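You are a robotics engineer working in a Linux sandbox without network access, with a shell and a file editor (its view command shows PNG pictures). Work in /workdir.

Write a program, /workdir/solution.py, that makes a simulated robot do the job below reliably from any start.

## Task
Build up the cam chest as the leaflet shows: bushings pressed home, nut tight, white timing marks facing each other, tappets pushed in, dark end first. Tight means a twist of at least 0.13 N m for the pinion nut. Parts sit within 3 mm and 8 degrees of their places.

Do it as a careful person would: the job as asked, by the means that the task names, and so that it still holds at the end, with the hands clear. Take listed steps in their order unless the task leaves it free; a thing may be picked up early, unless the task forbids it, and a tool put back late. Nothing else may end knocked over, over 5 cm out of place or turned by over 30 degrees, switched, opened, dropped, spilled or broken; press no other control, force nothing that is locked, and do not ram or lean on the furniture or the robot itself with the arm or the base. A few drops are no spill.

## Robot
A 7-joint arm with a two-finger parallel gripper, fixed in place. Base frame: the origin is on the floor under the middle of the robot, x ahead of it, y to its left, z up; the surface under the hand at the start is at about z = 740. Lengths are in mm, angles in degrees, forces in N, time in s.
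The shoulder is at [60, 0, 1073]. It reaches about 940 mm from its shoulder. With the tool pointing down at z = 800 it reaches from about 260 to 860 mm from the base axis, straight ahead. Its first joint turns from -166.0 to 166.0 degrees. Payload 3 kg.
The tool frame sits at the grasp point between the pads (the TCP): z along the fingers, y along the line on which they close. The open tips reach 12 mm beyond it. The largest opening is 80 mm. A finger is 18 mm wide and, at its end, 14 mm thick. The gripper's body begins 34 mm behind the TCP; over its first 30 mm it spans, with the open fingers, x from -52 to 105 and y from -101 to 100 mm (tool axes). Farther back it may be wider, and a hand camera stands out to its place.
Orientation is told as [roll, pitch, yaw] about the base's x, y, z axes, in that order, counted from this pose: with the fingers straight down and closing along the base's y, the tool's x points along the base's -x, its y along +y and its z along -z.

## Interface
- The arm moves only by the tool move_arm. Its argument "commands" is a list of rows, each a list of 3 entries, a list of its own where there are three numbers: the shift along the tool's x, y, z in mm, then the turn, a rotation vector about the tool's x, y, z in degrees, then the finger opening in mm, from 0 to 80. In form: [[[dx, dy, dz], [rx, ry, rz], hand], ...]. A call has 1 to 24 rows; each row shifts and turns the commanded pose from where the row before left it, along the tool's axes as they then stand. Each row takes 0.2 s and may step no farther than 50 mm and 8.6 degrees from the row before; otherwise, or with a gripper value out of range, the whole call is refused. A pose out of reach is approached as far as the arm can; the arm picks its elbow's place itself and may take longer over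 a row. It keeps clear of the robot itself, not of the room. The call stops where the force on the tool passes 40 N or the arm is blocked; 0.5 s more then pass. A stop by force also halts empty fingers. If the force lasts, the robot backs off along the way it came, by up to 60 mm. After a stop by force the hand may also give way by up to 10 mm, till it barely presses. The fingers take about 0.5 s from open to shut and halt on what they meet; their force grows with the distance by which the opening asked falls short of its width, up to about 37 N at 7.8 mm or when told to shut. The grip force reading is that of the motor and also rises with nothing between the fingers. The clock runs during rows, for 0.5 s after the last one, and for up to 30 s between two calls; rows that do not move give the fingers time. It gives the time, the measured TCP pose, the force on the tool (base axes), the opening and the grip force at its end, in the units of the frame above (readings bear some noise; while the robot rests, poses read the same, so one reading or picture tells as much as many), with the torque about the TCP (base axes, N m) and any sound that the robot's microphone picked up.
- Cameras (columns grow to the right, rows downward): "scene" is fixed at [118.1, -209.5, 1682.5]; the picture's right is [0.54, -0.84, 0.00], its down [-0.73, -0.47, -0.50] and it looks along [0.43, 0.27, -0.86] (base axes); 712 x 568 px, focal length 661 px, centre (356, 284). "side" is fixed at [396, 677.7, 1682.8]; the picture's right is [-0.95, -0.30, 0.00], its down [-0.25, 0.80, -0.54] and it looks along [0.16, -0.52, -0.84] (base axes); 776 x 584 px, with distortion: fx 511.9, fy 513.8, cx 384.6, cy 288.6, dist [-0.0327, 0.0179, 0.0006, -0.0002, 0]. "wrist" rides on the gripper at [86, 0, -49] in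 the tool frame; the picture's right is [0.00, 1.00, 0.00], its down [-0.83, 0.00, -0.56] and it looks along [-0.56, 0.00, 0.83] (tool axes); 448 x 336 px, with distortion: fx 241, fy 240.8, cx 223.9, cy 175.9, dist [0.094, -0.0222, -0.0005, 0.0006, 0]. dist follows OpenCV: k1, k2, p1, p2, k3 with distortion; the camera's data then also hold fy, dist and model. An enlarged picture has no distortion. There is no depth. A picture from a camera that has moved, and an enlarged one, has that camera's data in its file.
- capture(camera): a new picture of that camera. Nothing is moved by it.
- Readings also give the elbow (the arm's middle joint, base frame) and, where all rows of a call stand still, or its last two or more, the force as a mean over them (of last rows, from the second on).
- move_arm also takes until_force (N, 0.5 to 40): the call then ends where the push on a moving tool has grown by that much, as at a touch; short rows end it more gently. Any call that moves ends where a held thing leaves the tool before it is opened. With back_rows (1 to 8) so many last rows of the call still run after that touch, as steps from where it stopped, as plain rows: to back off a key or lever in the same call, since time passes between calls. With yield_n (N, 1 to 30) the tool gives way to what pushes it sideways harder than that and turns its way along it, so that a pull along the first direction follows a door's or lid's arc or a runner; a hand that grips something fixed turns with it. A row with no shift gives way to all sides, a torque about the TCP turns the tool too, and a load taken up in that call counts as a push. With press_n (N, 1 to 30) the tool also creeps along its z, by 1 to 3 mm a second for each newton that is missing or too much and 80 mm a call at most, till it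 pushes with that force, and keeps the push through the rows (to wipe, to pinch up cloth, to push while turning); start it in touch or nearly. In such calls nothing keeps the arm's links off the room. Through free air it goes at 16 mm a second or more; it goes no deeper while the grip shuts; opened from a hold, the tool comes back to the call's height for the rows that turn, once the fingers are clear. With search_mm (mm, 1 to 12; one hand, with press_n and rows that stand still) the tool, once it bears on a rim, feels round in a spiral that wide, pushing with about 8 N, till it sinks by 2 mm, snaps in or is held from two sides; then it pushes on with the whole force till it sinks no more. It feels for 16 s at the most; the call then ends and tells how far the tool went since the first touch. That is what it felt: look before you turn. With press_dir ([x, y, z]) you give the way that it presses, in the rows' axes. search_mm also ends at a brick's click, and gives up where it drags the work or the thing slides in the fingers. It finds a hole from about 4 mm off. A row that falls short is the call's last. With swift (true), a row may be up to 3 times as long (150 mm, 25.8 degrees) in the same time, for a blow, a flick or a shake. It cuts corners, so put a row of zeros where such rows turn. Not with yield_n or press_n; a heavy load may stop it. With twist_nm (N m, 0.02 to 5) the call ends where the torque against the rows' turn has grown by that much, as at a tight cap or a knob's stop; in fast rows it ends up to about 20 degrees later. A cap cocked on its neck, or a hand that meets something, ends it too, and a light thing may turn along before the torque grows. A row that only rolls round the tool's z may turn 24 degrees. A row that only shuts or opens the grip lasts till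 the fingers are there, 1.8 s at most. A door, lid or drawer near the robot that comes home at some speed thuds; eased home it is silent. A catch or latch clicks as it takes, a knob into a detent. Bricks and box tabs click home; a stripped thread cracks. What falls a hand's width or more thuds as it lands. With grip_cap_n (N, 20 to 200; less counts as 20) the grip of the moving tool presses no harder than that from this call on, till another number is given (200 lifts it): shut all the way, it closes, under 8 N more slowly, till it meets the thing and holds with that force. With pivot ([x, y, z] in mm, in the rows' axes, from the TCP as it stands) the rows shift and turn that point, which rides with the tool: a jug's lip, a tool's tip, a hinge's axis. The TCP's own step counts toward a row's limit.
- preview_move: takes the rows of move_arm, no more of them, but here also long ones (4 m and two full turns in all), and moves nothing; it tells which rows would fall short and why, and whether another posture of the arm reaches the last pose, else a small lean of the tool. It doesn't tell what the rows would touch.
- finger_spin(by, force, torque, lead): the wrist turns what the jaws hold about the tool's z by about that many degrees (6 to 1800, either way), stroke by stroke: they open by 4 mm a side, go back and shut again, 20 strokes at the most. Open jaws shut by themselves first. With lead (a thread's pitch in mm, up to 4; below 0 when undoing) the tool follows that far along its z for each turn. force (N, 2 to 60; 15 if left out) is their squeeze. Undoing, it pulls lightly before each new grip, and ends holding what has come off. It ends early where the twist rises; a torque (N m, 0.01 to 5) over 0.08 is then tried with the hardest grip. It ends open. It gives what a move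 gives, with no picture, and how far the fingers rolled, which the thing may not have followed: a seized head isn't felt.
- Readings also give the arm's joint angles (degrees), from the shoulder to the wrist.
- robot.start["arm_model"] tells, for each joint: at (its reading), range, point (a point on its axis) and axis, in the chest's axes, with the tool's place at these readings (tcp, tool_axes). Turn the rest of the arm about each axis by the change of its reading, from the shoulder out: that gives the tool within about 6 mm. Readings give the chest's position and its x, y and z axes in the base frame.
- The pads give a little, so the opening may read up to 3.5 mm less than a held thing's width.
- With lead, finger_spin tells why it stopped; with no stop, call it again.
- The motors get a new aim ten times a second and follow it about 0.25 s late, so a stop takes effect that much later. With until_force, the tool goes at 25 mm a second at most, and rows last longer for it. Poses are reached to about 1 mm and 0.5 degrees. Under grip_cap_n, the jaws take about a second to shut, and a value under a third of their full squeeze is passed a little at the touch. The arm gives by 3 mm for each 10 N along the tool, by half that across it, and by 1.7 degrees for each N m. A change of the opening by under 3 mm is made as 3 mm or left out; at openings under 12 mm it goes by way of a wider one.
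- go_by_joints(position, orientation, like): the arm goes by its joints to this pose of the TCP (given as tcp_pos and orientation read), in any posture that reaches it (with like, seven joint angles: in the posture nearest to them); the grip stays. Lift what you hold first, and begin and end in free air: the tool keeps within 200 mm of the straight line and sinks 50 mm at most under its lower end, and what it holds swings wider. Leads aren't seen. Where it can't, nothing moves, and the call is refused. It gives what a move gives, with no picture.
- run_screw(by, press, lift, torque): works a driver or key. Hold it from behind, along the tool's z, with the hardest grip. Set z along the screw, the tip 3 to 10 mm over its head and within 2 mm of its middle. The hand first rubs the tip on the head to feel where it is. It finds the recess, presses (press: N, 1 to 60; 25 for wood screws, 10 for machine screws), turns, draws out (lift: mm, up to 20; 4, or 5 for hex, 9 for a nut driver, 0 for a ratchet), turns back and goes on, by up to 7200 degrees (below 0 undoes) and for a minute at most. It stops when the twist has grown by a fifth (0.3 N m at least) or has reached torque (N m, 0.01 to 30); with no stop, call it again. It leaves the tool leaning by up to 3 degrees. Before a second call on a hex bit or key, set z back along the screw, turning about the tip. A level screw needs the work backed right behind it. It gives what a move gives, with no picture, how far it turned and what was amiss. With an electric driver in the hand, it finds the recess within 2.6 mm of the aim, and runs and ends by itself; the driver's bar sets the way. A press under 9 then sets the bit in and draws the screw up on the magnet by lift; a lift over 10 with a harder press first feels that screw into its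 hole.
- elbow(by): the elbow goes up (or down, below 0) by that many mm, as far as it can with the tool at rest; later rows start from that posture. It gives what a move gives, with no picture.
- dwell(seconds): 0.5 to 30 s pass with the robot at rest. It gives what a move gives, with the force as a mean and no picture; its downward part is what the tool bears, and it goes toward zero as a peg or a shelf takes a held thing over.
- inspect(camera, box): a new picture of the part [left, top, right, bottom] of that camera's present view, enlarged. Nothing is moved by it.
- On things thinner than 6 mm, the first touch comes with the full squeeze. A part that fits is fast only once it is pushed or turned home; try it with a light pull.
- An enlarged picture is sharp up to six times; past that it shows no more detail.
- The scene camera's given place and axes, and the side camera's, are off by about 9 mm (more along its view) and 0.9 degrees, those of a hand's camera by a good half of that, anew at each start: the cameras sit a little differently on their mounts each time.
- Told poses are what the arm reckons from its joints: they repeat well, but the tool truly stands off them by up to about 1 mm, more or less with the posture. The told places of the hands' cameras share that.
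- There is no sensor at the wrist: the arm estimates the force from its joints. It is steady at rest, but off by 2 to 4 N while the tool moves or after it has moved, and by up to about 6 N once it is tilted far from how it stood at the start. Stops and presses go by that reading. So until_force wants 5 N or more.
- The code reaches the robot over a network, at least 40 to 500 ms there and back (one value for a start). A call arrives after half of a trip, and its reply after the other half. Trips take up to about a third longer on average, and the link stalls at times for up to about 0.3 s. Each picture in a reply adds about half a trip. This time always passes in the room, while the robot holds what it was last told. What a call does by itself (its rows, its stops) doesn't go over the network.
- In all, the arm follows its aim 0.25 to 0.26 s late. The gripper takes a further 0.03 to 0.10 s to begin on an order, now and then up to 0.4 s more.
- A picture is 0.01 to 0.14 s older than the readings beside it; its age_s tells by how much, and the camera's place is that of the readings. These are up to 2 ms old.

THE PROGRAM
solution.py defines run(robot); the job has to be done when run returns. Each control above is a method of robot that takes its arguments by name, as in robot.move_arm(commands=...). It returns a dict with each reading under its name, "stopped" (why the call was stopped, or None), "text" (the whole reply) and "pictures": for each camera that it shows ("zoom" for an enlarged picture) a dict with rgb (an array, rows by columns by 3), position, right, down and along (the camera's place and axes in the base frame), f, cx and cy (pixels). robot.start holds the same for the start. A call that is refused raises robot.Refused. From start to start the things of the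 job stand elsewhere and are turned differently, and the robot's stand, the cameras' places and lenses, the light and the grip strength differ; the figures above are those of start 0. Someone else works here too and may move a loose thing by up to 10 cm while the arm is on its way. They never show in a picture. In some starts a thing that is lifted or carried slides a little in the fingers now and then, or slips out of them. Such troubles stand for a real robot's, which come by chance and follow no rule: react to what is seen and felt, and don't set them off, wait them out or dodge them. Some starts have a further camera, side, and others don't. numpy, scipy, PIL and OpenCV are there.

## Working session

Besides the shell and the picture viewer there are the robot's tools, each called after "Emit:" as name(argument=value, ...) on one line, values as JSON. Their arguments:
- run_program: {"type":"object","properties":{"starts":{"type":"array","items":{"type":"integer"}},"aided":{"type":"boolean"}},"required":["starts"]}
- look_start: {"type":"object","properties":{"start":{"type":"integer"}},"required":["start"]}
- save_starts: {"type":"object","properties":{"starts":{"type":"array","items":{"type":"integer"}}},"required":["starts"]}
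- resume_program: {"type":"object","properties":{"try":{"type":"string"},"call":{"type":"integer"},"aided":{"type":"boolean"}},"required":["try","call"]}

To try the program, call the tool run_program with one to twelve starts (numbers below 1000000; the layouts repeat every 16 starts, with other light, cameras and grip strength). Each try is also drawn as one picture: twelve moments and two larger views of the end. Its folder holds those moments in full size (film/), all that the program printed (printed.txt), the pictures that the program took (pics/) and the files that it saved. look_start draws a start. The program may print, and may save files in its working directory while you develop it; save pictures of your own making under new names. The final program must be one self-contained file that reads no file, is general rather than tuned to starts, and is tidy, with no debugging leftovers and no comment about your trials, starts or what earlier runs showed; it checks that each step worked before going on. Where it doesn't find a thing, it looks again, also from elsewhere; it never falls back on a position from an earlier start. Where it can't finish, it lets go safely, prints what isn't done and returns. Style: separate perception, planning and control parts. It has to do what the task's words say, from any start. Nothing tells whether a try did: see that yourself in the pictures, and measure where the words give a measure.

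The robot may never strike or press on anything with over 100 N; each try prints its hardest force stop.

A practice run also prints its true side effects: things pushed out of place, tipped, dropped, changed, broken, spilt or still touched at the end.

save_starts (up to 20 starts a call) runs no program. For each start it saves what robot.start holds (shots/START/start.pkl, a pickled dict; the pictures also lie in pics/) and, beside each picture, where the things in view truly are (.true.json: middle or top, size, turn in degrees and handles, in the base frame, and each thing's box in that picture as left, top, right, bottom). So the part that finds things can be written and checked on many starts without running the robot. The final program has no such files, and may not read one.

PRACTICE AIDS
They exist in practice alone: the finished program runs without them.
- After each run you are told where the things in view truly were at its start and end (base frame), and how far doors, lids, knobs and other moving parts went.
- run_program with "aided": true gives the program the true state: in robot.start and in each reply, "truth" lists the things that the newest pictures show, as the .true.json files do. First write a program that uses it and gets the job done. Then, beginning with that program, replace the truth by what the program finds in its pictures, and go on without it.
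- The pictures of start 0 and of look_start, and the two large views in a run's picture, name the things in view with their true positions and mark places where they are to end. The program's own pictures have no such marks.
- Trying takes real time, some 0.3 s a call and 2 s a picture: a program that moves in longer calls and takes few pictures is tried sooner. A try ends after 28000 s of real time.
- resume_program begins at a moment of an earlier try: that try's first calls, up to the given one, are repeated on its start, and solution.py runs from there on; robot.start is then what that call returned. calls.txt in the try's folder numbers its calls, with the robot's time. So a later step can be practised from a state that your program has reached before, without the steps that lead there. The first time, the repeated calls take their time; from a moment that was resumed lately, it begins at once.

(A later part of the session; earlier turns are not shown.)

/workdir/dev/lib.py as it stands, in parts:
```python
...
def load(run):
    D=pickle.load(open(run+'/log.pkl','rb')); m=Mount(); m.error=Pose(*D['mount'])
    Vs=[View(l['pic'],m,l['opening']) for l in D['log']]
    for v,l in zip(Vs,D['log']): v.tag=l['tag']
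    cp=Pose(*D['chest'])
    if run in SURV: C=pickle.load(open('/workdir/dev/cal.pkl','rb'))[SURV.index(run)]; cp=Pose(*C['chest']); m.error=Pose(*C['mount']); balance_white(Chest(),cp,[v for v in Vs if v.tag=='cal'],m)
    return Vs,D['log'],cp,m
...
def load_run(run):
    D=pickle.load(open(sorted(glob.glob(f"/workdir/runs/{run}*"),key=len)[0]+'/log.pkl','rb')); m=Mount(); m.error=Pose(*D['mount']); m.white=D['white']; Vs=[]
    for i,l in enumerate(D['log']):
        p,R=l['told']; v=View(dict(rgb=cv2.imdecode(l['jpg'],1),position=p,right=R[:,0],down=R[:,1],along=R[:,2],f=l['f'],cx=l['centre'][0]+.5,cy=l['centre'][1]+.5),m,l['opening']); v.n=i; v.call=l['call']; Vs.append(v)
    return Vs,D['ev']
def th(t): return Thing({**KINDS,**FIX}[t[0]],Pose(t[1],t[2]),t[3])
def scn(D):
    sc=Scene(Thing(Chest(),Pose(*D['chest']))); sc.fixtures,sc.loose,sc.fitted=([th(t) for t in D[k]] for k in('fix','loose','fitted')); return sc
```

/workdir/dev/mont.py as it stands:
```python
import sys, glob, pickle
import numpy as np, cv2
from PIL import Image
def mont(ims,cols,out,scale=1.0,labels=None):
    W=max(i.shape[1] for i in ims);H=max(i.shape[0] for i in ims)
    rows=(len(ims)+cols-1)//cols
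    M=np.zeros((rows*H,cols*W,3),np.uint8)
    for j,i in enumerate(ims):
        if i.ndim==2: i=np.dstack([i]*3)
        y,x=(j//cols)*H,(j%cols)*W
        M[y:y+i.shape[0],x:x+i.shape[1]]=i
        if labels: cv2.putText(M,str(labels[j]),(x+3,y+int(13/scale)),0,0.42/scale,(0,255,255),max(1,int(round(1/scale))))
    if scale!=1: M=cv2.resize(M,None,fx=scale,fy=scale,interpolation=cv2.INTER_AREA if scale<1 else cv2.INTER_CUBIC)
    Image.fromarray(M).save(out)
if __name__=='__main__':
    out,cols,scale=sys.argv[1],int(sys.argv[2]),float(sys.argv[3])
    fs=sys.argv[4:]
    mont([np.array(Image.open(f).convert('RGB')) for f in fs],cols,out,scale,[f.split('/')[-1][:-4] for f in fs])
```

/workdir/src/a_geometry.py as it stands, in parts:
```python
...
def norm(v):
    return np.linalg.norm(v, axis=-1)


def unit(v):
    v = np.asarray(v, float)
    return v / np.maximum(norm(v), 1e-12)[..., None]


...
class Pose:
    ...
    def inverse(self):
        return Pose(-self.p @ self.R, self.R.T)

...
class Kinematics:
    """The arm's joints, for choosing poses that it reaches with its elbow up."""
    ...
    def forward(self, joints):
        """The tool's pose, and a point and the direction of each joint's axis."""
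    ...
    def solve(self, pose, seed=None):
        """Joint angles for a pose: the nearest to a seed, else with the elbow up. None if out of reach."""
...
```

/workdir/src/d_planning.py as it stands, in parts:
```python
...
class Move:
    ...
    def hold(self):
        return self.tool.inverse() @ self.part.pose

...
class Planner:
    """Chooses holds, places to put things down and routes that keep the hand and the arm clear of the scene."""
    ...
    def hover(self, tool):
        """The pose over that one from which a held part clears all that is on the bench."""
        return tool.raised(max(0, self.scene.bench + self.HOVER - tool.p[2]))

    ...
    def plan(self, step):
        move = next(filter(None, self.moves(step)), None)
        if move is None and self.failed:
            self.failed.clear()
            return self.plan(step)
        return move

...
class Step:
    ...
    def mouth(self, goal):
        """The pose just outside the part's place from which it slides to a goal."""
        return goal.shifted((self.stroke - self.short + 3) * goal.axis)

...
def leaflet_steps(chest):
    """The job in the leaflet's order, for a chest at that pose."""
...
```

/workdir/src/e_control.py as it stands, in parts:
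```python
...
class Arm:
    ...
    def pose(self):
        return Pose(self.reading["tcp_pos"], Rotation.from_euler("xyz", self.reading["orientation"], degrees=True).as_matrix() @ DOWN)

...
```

View /tmp/v.png

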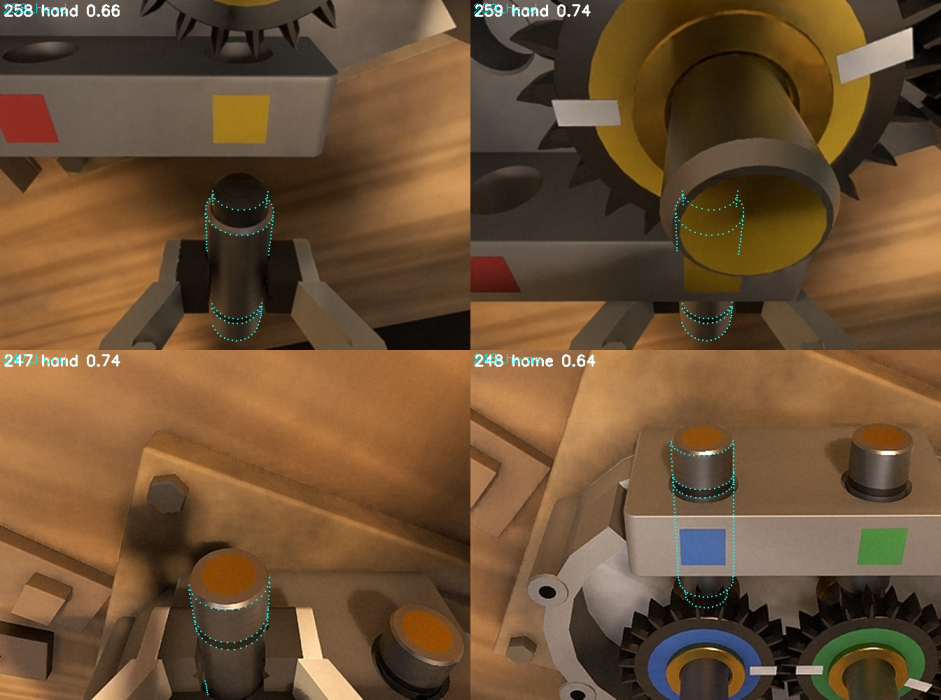

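```bash
cd /workdir; cat dev/ed.py dev/t30.py dev/t17.py dev/sum.sh dev/lg.sh; grep -n "slipped\|left the tool" runs/01[0-5]*/out.txt | cut -c1-170 | head -40
```

```text
def sub(f,a,b):
    s=open(f).read(); assert s.count(a)==1,(f,a,s.count(a)); open(f,'w').write(s.replace(a,b))
A,B,C,D,E,F=('/workdir/src/'+n for n in('a_geometry.py','b_drawings.py','c_perception.py','d_planning.py','e_control.py','f_job.py'))
# stress: random drops. args: seed count [kind]
from lib import *
K=Kinematics(pickle.load(open('/workdir/shots/1/start.pkl','rb')))
REST={'bushing':(0,75,75,75,180),'worm':(0,90,90),'pinion':(0,0,0,180),'nut':(0,0,90),'gear':(60,60,60,60,0,135),'shim':(0,),'tappet':(90,)}
def case(seed):
    rng=np.random.default_rng(seed); L=rng.integers(16); sc=load_scene(L); cp=sc.chest.pose; S=leaflet_steps(cp); i=rng.integers(len(S))
    for st in S[:i+1]:
        ps=sorted(sc.loose_ones(st.kind),key=lambda p:norm(p.middle-K.shoulder))
        if not ps: return None
        sc.forget(ps[0]); sc.fitted.append(Thing(st.kind,st.home))
    sc.fitted.pop(); k=st.kind; ob=Obstacles(sc.solids()); share=rng.choice([0,0,0,0,rng.random(),rng.random(),1]); tilt=rng.choice(REST[k.name.split()[-1]])
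    for _ in range(300):
        xy=ps[0].middle*(1-share)+st.home.p*share+rng.normal(0,35,3); R=yawed(rng.uniform(0,360))@turn(tilt*EY)@yawed(30 if k is NUT else rng.uniform(0,360))
        col=np.array([[*xy[:2],sc.bench+z] for z in np.arange(0,105,.2)]); ins=np.flatnonzero(ob.distances(col).min(0)==0); z=col[ins[-1],2]+.2 if len(ins) else sc.bench
        p=Thing(k,Pose(vec(*(xy-R@k.middle)[:2],z-k.lowest(R)),R))
        if z<sc.bench+85 and (z<sc.bench+30 or z>sc.bench+60 or i<9) and ob.distances(np.vstack([s.skin(3) for s in p.solids])+.3*EZ).min()>0: sc.loose.append(p); return L,sc,st,p
if __name__=='__main__':
  res={}
  for seed in (range(int(sys.argv[1]),int(sys.argv[2])) if sys.argv[1]!='-' else map(int,sys.argv[2:])):
    c=case(seed)
    if not c or (os.environ.get('KIND') and os.environ['KIND'] not in c[2].kind.name): continue
    L,sc,st,p=c; P=Planner(K,sc); cp=sc.chest.pose; t=time.time(); log=[]; p0=p; lo=sc.loose_ones; sc.loose_ones=lambda k:[p]
    if st.kind in (SHIM,TAPPET,BUSHING): sc.loose=[q for q in sc.loose if q is p or q.kind is not st.kind]
    for i in range(5):
        mv=P.plan(st)
        if not mv: log.append('FAIL'); break
        log.append('fit' if mv.final else '%s%s%s'%(type(mv).__name__[0],'' if mv.part.kind is st.kind else 'other',mv.tilt))
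        if mv.final: break
        sc.forget(mv.part); q=Thing(mv.part.kind,settled(mv.part.kind,mv.target,mv.tilt) if isinstance(mv,Move) else mv.target); sc.loose.append(q); p=q if q.kind is st.kind else p
    ok=log[-1]=='fit'; res.setdefault(st.kind.name.split()[-1],[]).append(ok)
    if not ok or time.time()-t>25 or sys.argv[1]=='-': print(seed,'L%d'%L,st.kind.name[-7:],cp.local(p0.middle).round().astype(int),'t%d h%d'%(round(angle_between(p0.pose.axis,EZ)),heading(p0.pose.axis@cp.R)),'r%d'%norm((p0.middle-K.shoulder)[:2]),*log,'%.0fs'%(time.time()-t),flush=True)
  print({k:'%d/%d'%(sum(v),len(v)) for k,v in res.items()})
from lib import *
K=Kinematics(pickle.load(open('/workdir/shots/1/start.pkl','rb')))
def desc(T,cp): return 't%d y%d'%(angle_between(T.axis,-EZ),wrap(heading(swing(T.axis,-EZ)@-T.R[:,0])-cp.yaw))
for k in map(int,sys.argv[1:]):
    sc=load_scene(k); P=Planner(K,sc); cp=sc.chest.pose; t00=time.time(); n=0
    for st in leaflet_steps(cp):
        log=[]; t=time.time()
        for i in range(5 if sc.loose_ones(st.kind) else 0):
            mv=P.plan(st); n+=1
            if not mv: log.append('FAIL'); break
            sc.forget(mv.part); lean=heading(mv.hold.axis[[2,0]]*(-1,1))
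            log.append('END'*mv.grip.endwise+'%s%s t%d[%s lean%d bite%.1f -> %s %s]'%(mv.part.kind.name[:4],cp.local(mv.part.middle).round()[:2],angle_between(mv.part.pose.axis,EZ),desc(mv.tool,cp),round(lean),12-(mv.hold@(mv.grip.point))[2],desc(mv.target@mv.hold.inverse(),cp),'' if mv.final else '%s t%d'%(cp.local(mv.target.p)[:2].round(),angle_between(mv.target.axis,EZ))))
            if mv.final: break
            sc.loose.append(Thing(mv.part.kind,settled(mv.part.kind,mv.target,mv.tilt)))
        if len(log)>2 or 'FAIL' in log or time.time()-t>8 or (st.kind in (TAPPET,SHIM) and (len(log)>1 or angle_between(mv.tool.axis,-EZ)>3)) or os.environ.get('ALL'): print('  ',k,st.name,*log,'%.1fs'%(time.time()-t),flush=True)
        sc.fitted.append(Thing(st.kind,st.home))
    print('L',k,'moves',n,'cpu',round(time.time()-t00))
#!/bin/bash
# mishaps of runs
for r in /workdir/runs/$1*; do echo "== $(basename $r) $(tail -1 $r/out.txt)"; grep -nv "^ \|^STEP\|^FINISHED\|^real" $r/out.txt | cut -c1-${2:-130}; grep -n "HOME False" $r/out.txt | cut -c1-130; done
#!/bin/bash
# lg.sh RUN from to
sed -n "$2,$3p" /workdir/runs/$1/out.txt | sed -E 's/ +/ /g; s/\[ /[/g; s/, /,/g; s/; the commanded pose.*//; s/clock:.*strokes: [0-9]+//; s/=the force on the tool cha.*//' | cut -c1-${4:-170}
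runs/011_start1/out.txt:364:yellow shim: the shim slipped out of the fingers
runs/011_start1/out.txt:409:green shim: the shim slipped out of the fingers
runs/011_start1/out.txt:427:    #457 998s pick/set_opening  [ 556.1 -293.   768.1] e [-0.2 -0.1  0.5] F [-1.7, -1.0, -0.3] op 25.9 28.6 stopped in row 1=the held thing le
runs/011_start1/out.txt:428:green shim: the arm was stopped: stopped in row 1: the held thing left the tool; the commanded pose is now the measured one
runs/011_start1/out.txt:446:    #475 1025s pick/set_opening  [ 556.2 -292.5  767.5] e [-0.1  0.2 -0.1] F [-0.2, 0.0, -0.2] op 25.9 28.7 stopped in row 1=the held thing le
runs/011_start1/out.txt:447:green shim: the arm was stopped: stopped in row 1: the held thing left the tool; the commanded pose is now the measured one
runs/011_start1/out.txt:465:    #493 1053s pick/set_opening  [ 556.6 -292.1  767.6] e [0.1 0.2 0.3] F [-0.9, -0.4, 0.1] op 25.9 29.0 stopped in row 1=the held thing left 
runs/011_start1/out.txt:466:green shim: the arm was stopped: stopped in row 1: the held thing left the tool; the commanded pose is now the measured one
runs/011_start1/out.txt:484:    #511 1081s pick/set_opening  [ 556.7 -292.   767.1] e [ 0.2 -0.2 -0.1] F [-1.1, -0.9, -0.2] op 25.9 29.1 stopped in row 1=the held thing l
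runs/011_start1/out.txt:485:green shim: the arm was stopped: stopped in row 1: the held thing left the tool; the commanded pose is now the measured one
runs/011_start1/out.txt:504:    #530 1109s pick  [ 556.2 -291.8  771.8] e [ -0.4   0.  -17.6] F [0.1, -1.1, -0.3] op 25.9 28.6 stopped in row 1=the held thing left the to
runs/011_start1/out.txt:505:green shim: the arm was stopped: stopped in row 1: the held thing left the tool; the commanded pose is now the measured one
runs/011_start1/out.txt:529:    #554 1148s pick/set_opening  [ 557.2 -291.2  767.6] e [-0.   0.2  0.2] F [0.6, -0.7, -0.5] op 25.9 28.8 stopped in row 1=the held thing le
runs/011_start1/out.txt:530:green shim: the arm was stopped: stopped in row 1: the held thing left the tool; the commanded pose is now the measured one
runs/011_start1/out.txt:548:    #572 1176s pick/set_opening  [ 556.6 -290.5  767.4] e [-0.6  0.4 -0. ] F [-0.9, 0.1, 1.2] op 25.9 29.0 stopped in row 1=the held thing lef
runs/011_start1/out.txt:549:green shim: the arm was stopped: stopped in row 1: the held thing left the tool; the commanded pose is now the measured one
runs/011_start1/out.txt:567:    #590 1204s pick/set_opening  [ 557.  -290.1  767.9] e [-0.4  0.3  0.4] F [-1.4, -0.3, -0.5] op 25.9 29.2 stopped in row 1=the held thing l
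runs/011_start1/out.txt:568:green shim: the arm was stopped: stopped in row 1: the held thing left the tool; the commanded pose is now the measured one
runs/011_start12/out.txt:352:yellow shim: the shim slipped out of the fingers
runs/011_start12/out.txt:517:yellow shim: the shim slipped out of the fingers
runs/011_start12/out.txt:539:yellow shim: the shim slipped out of the fingers
runs/011_start12/out.txt:561:yellow shim: the shim slipped out of the fingers
runs/011_start12/out.txt:583:yellow shim: the shim slipped out of the fingers
runs/011_start12/out.txt:628:green shim: the shim slipped out of the fingers
runs/011_start12/out.txt:646:    #671 1209s pick/set_opening  [ 602.4 -368.4  765.9] e [ 0.4  0.3 -0.7] F [2.4, 0.6, -0.8] op 25.8 25.9 stopped in row 1=the held thing le
runs/011_start12/out.txt:647:green shim: the arm was stopped: stopped in row 1: the held thing left the tool; the commanded pose is now the measured one
runs/011_start12/out.txt:665:    #689 1240s pick/set_opening  [ 601.8 -368.6  767. ] e [ 0.   0.2 -0. ] F [1.1, 2.4, -0.9] op 25.8 26.6 stopped in row 1=the held thing le
runs/011_start12/out.txt:666:green shim: the arm was stopped: stopped in row 1: the held thing left the tool; the commanded pose is now the measured one
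runs/011_start12/out.txt:684:    #707 1271s pick/set_opening  [ 601.8 -368.8  767.2] e [0.1 0.1 0.4] F [-1.6, 2.4, -0.4] op 25.8 26.5 stopped in row 1=the held thing left
runs/011_start12/out.txt:685:green shim: the arm was stopped: stopped in row 1: the held thing left the tool; the commanded pose is now the measured one
runs/011_start12/out.txt:703:    #725 1302s pick/set_opening  [ 601.5 -369.5  767. ] e [-0.1 -0.3  0.2] F [1.7, 1.8, 0.1] op 25.8 26.5 stopped in row 1=the held thing lef
runs/011_start12/out.txt:704:green shim: the arm was stopped: stopped in row 1: the held thing left the tool; the commanded pose is now the measured one
runs/011_start12/out.txt:745:    #763 1361s pick/set_opening  [ 605.5 -415.4  766.9] e [ 0.1  0.4 -0. ] F [0.6, 1.1, 0.9] op 25.8 25.6 stopped in row 1=the held thing lef
runs/011_start12/out.txt:746:blue shim: the arm was stopped: stopped in row 1: the held thing left the tool; the commanded pose is now the measured one
runs/011_start12/out.txt:764:    #781 1391s pick/set_opening  [ 605.5 -415.5  766.7] e [-0.1  0.2 -0.3] F [1.7, 2.2, 1.3] op 25.8 26.3 stopped in row 1=the held thing lef
runs/011_start12/out.txt:765:blue shim: the arm was stopped: stopped in row 1: the held thing left the tool; the commanded pose is now the measured one
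runs/011_start12/out.txt:783:    #799 1422s pick/set_opening  [ 605.9 -415.5  767.5] e [0.1 0.4 0.5] F [0.4, 1.9, -0.1] op 25.8 26.4 stopped in row 1=the held thing left 
runs/011_start12/out.txt:784:blue shim: the arm was stopped: stopped in row 1: the held thing left the tool; the commanded pose is now the measured one
runs/011_start12/out.txt:803:    #818 1452s pick  [ 605.9 -415.8  771.7] e [ -0.1  -0.  -16.9] F [-1.2, 3.1, -1.6] op 25.8 26.0 stopped in row 1=the held thing left the t
runs/011_start12/out.txt:804:blue shim: the arm was stopped: stopped in row 1: the held thing left the tool; the commanded pose is now the measured one
```

```bash
cd /workdir; awk '/STEP yellow shim/,/STEP green shim/' runs/014_start7/out.txt | cut -c1-200; python3 - <<'E'
import pickle
s=pickle.load(open('/workdir/shots/1/start.pkl','rb')); print(s['arm_model']['range'])
E
```

```text
STEP yellow shim cpu 118
  plan shim(-10,-261,17 t0 0.63) 1s ('shim', 'picktilt 0', 'lean 0', 'bite 4.0', 'final')
    #478 864s pick/travel  [ 568.7 -192.9  940.4] e [-0.7 -0.8  0.2] F [0.8, 0.5, -0.4] op 31.7 0.0  
  refit shim [179] d [0.9  0.51 0.01] [-0.  0. -0.] sup 0.70
    #480 866s pick  [ 569.3 -192.   793.3] e [-0.1  0.1  0. ] F [-0.8, 0.0, 0.0] op 31.7 0.1  
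  refit shim [180] d [0.48 0.23 0.06] [-0.  0.  0.] sup 0.66
  refit shim [179, 180] d [ 0.82  0.36 -0.21] [-0. -0.  0.] sup 0.65
    #482 869s pick/feel [7] [ 570.3 -192.3  765.5] e [ 0.  -0.6  0.4] F [0.4, -1.0, -1.5] op 31.7 0.1  
    #483 870s pick/set_opening  [ 570.4 -192.3  765.6] e [ 0.1 -0.4  0.4] F [0.4, -1.0, -1.5] op 25.6 43.0  
    #484 871s pick  [ 569.8 -192.   786.9] e [-0.5 -0.  -0.4] F [0.6, -0.1, -2.1] op 25.6 43.0  
    #485 873s pick/rise  [ 569.9 -191.5  940.5] e [-0.3  0.5  0.3] F [0.6, -0.3, -0.5] op 25.6 43.1  
  inhand shim 181 at [0.2 0.  8.3] d [-0.   0.  -0.2] [ 0.  0. -0.] sup 0.68 | free [-0.3  0.  -0. ] [ 0.  -0.1  0. ] 0.68 14
    #487 875s slide_in/offer/carry/travel  [579.8  98.5 940.2] e [-0.3  0.8  0. ] F [1.3, -0.4, -1.0] op 25.6 43.5  
    #488 876s slide_in/offer  [580.2  97.7 881.7] e [ 0.1 -0.   0.2] F [0.4, -0.2, 0.1] op 25.6 42.8  
  inhand shim 182 at [0.2 0.  8.4] d [-0.  0.  0.] [-0.  0.  0.] sup 0.72 | free [-0.2  0.   0.2] [ 0.  -0.1  0. ] 0.71 14
    #490 878s slide_in/offer/feel [10] [580.1  98.1 856.9] e [-0.   0.4  0.3] F [0.7, -1.2, -0.2] op 25.6 43.2  
    #491 882s slide_in/ease_in/feel [7] [580.3  98.1 837.7] e [0.2 0.4 1.6] F [1.3, -1.4, -1.0] op 25.6 43.3  
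    #492 883s slide_in/ease_in  [580.   98.1 840.2] e [-0.1  0.4  0.5] F [1.5, -1.0, -1.3] op 25.6 42.8  
    #493 885s slide_in/ease_in/feel [7] [580.2  98.3 836.8] e [0.1 0.6 0.7] F [1.4, -1.0, -0.7] op 25.6 43.1  
  inhand shim 183 at [0.2 0.1 8.4] d [ 0.  0. -0.] [ 0.  -0.2  0. ] sup 0.77 | free [ 0.  0. -0.] [ 0.  -0.2  0. ] 0.77 14
    #495 886s release/set_opening  [580.1  98.3 836.8] e [-0.   0.5  0.6] F [1.4, -1.0, -0.6] op 31.7 0.1  
    #496 888s release  [579.8  98.1 860.9] e [-0.3  0.2  0.5] F [1.1, -0.8, -2.0] op 31.7 0.0  
    #497 889s rise  [579.8  97.2 940.9] e [-0.2 -0.7  0.7] F [0.2, 0.7, -0.7] op 31.7 0.0  
  HOME True shim [184] [-0.07  0.06 -0.66] [ 0. -0. -0.] 0.66
STEP green shim cpu 120
[[-164.0, 164.0], [-99.0, 99.0], [-164.0, 164.0], [6.0, 174.0], [-164.0, 164.0], [-33.0, 179.0], [-209.0, 119.0]]
```

```bash
cd /workdir; grep -n -B4 "travel.*left\|travel.*held thing" runs/01[0-5]*/out.txt | grep '#' | sed -E 's/ +/ /g' | cut -c1-220 | head -30; echo; grep -c "slipped\|was stopped.*left the tool" runs/01[345]*/out.txt; ls runs/014_start7; head -5 runs/014_start7/calls.txt | cut -c1-300; ls runs/014_start7/film | head -20
```

```text
runs/013_start0/out.txt:3
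runs/013_start11/out.txt:0
runs/013_start15/out.txt:1
runs/013_start2/out.txt:1
runs/013_start5/out.txt:1
runs/013_start9/out.txt:0
runs/014_start10/out.txt:1
runs/014_start13/out.txt:0
runs/014_start14/out.txt:0
runs/014_start4/out.txt:0
runs/014_start7/out.txt:3
runs/014_start8/out.txt:0
runs/015_start32/out.txt:0
runs/015_start33/out.txt:0
runs/015_start35/out.txt:0
runs/015_start38/out.txt:1
runs/015_start43/out.txt:0
runs/015_start44/out.txt:0
runs/015_start45/out.txt:1
runs/015_start46/out.txt:0
calls.txt
film
film.png
log.pkl
out.txt
ov
pics
printed.txt
solution.py
1 1.2 s go_by_joints
2 1.3 s inspect
3 3.1 s go_by_joints
4 3.2 s inspect
5 3.4 s inspect
00_0s.png
01_24s.png
02_97s.png
03_130s.png
04_166s.png
05_236s.png
06_299s.png
07_418s.png
08_530s.png
09_721s.png
10_997s.png
11_1101s.png
```

```bash
cd /workdir; for f in runs/013_start{0,15,2,5} runs/014_start{10,7} runs/015_start{38,45}; do echo == $f; grep -B6 "slipped\|was stopped.*left the tool" $f/out.txt | grep -v "refit\|inhand" | sed -E 's/ +/ /g; s/ e \[[^]]*\] F \[[^]]*\]//' | cut -c1-130; done
```

```text
== runs/013_start0
 #217 345s pick [794.7 456.2 783.1] op 33.1 0.0 
 #219 348s pick/feel [7] [809.9 465. 761. ] op 33.1 0.0 
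 #220 350s pick/set_opening [809.9 465. 761. ] op 25.0 37.3 
 #221 351s pick [809.9 465. 782.4] op 0.0 28.0 stopped in row 4=the held thing left the tool; the commanded pose is now the measur
blue bushing: the arm was stopped: stopped in row 4: the held thing left the tool; the commanded pose is now the measured one
--
 #238 377s pick/feel [7] [808.4 465.7 761.8] op 32.5 0.1 
 #239 378s pick/set_opening [808.3 465.7 761.8] op 25.0 37.2 
 #240 380s pick [808. 465.7 783.9] op 25.0 37.0 
 #241 381s pick/rise [807.3 465.8 863.5] op 0.0 24.7 stopped in row 4=the held thing left the tool; the commanded pose is now the 
blue bushing: the arm was stopped: stopped in row 4: the held thing left the tool; the commanded pose is now the measured one
--
 #282 457s pick/feel [7] [390.7 -38.5 764.2] op 33.1 0.1 
 #283 458s pick/set_opening [390.7 -38.6 764.4] op 25.0 36.7 
 #284 459s pick [390.6 -38.5 785.7] op 25.0 37.0 
 #285 461s pick/rise [390.1 -38.5 940.1] op 25.0 37.4 
 #287 464s slide_in/offer/carry/travel [601.5 -7.8 940.6] op 0.0 27.9 heard=thud 
blue bushing: the arm was stopped: the held thing left the tool; the commanded pose is now the measured one
== runs/013_start15
 #238 320s pick/feel [7] [387.6 256.8 756.6] op 32.8 0.1 
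 #239 321s pick/set_opening [387.4 256.7 756.3] op 24.8 35.2 
 #240 322s pick [387.2 256.3 778.1] op 24.8 34.7 
 #241 324s pick/rise [387.3 256.3 939.6] op 24.8 34.5 
 #243 327s put_down/carry/travel [388.6 260.6 940.3] op 0.0 27.3 heard=thud 
blue bushing: the arm was stopped: the held thing left the tool; the commanded pose is now the measured one
== runs/013_start2
 #391 745s pick/feel [7] [331.1 279.7 805.6] op 23.2 0.1 
 #392 746s pick/set_opening [331. 279.6 805.7] op 15.5 41.7 
 #393 747s pick [331.3 279.4 827.6] op 15.5 42.0 
 #394 748s pick/rise [331.6 279.5 940.1] op 15.5 41.6 
 #396 751s slide_in/offer/carry/travel [396.6 257.4 946. ] op 0.0 29.9 heard=thud 
yellow cam gear: the arm was stopped: the held thing left the tool; the commanded pose is now the measured one
== runs/013_start5
 #241 371s pick/feel [7] [ 681. -438.4 761.7] op 38.5 0.0 
 #242 372s pick/set_opening [ 681. -438.4 761.8] op 30.5 29.2 
 #243 374s pick [ 680.5 -438.3 783.7] op 30.5 28.8 
 #244 375s pick/rise [ 680.8 -438.5 882.8] op 0.0 22.8 stopped in row 4=the held thing left the tool; the commanded pose is now th
pinion: the arm was stopped: stopped in row 4: the held thing left the tool; the commanded pose is now the measured one
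== runs/014_start10
 #347 675s pick/feel [7] [352.5 121. 807.9] op 23.7 0.1 
 #348 676s pick/set_opening [352.5 121. 807.9] op 15.7 29.5 
 #349 678s pick [352. 120.5 829.7] op 15.7 30.6 
 #350 679s pick/rise [351.9 120.3 940.1] op 15.7 30.0 
 #352 682s slide_in/offer/carry/travel [402. 102.7 935. ] op 0.0 23.2 heard=thud 
green cam gear: the arm was stopped: the held thing left the tool; the commanded pose is now the measured one
== runs/014_start7
 #171 211s pick/feel [7] [713.4 547.6 758.9] op 32.8 0.1 
 #172 212s pick/set_opening [713.4 547.6 759. ] op 24.5 43.4 
 #173 214s pick [713.2 547.7 781. ] op 24.5 42.7 
 #174 216s pick/rise [713.6 547.5 940.2] op 0.0 33.8 heard=thud stopped in row 6=the held thing left the tool; the commanded pose 
blue bushing: the arm was stopped: stopped in row 6: the held thing left the tool; the commanded pose is now the measured one
--
 #236 316s pick [ 814. -140.3 797.3] op 32.8 0.1 
 #238 318s pick/feel [7] [ 814.3 -140. 769.3] op 32.8 0.1 
 #239 320s pick/set_opening [ 814.1 -139.9 769.3] op 26.3 42.9 
 #240 321s pick [ 813.8 -139.9 791.6] op 0.0 33.6 stopped in row 4=the held thing left the tool; the commanded pose is now the mea
worm: the arm was stopped: stopped in row 4: the held thing left the tool; the commanded pose is now the measured one
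--
 #409 750s pick/feel [7] [785.8 430.7 807.8] op 23.4 0.1 
 #410 751s pick/set_opening [785.7 430.8 807.6] op 15.5 43.0 
 #411 752s pick [786.3 430.6 830.2] op 15.5 43.8 
 #412 754s pick/rise [785.4 430.8 939.5] op 0.0 29.0 stopped in row 4=the held thing left the tool; the commanded pose is now the 
blue cam gear: the arm was stopped: stopped in row 4: the held thing left the tool; the commanded pose is now the measured one
== runs/015_start38
 #534 1056s pick/feel [7] [ -7.3 -563.6 766. ] op 63.9 0.0 
 #535 1058s pick/set_opening [ -7.3 -563.6 766.2] op 58.9 27.5 
 #536 1059s pick [ -7.4 -563.6 787.7] op 58.9 26.4 
 #537 1061s pick/rise [ -7. -562.8 939.8] op 58.9 27.3 
 #539 1064s put_down/carry/travel [ -76.8 -583.3 954.8] op 0.0 18.7 heard=thud 
yellow cam gear: the arm was stopped: the held thing left the tool; the commanded pose is now the measured one
== runs/015_start45
 #471 960s pick/feel [7] [772.2 244.9 805.8] op 24.1 0.1 
 #472 961s pick/set_opening [772.2 244.8 805.8] op 15.5 35.0 
 #473 962s pick [772.2 243.9 827.8] op 15.5 34.7 
 #474 964s pick/rise [772.3 244.6 939.5] op 15.5 34.7 
 #476 966s slide_in/offer/carry/travel [740.9 152.1 952.7] op 0.0 27.3 heard=thud 
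yellow cam gear: the arm was stopped: the held thing left the tool; the commanded pose is now the measured one
```

```bash
cd /workdir/dev; cat > t38.py <<'E'
from lib import *
K=Kinematics(pickle.load(open('/workdir/shots/1/start.pkl','rb')))
for run,call,stop in (('013_start2',396,(396.6,257.4,946)),('014_start10',352,(402,102.7,935)),('015_start38',539,(-76.8,-583.3,954.8)),('015_start45',476,(740.9,152.1,952.7))):
    Vs,E=load_run(run); e=[e for e in E if e['ev']=='plan' and e['call']<call][-1]; sc=scn(e['scene']); P=Planner(K,sc); v=[v for v in Vs if v.call<call][-1]
    h=[x for x in E if x['ev']=='hand' and x['views']==[v.n]][0]; hold=th(h['part']); st=[s for s in leaflet_steps(sc.chest.pose) if s.kind is hold.kind][0]
    mv=P.plan(st); g=st.mouth(mv.target) if mv.final else mv.target
    a,b=K.solve(v.tool),K.solve(P.hover(g@hold.pose.inverse())); ps=np.array([K.forward(j)[0].p for j in np.linspace(a,b,400)]); i=norm(ps-stop).argmin()
    d=unit(ps[-1]-ps[0]); print(run,'share %.2f'%(i/400),'off joint path',(stop-ps[i]).round(1),'off straight line %.0f'%norm(np.cross(stop-ps[0],d)))
E
OMP_NUM_THREADS=1 timeout 500 python3 t38.py
```

```text
013_start2 share 0.24 off joint path [-0.3  0.4  1.9] off straight line 22
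014_start10 share 0.18 off joint path [ 0.2 -0.1  0.2] off straight line 17
015_start38 share 0.33 off joint path [-0.6 -0.5  1.7] off straight line 65
015_start45 share 0.32 off joint path [ 2.4 -1.3  3.4] off straight line 35
```

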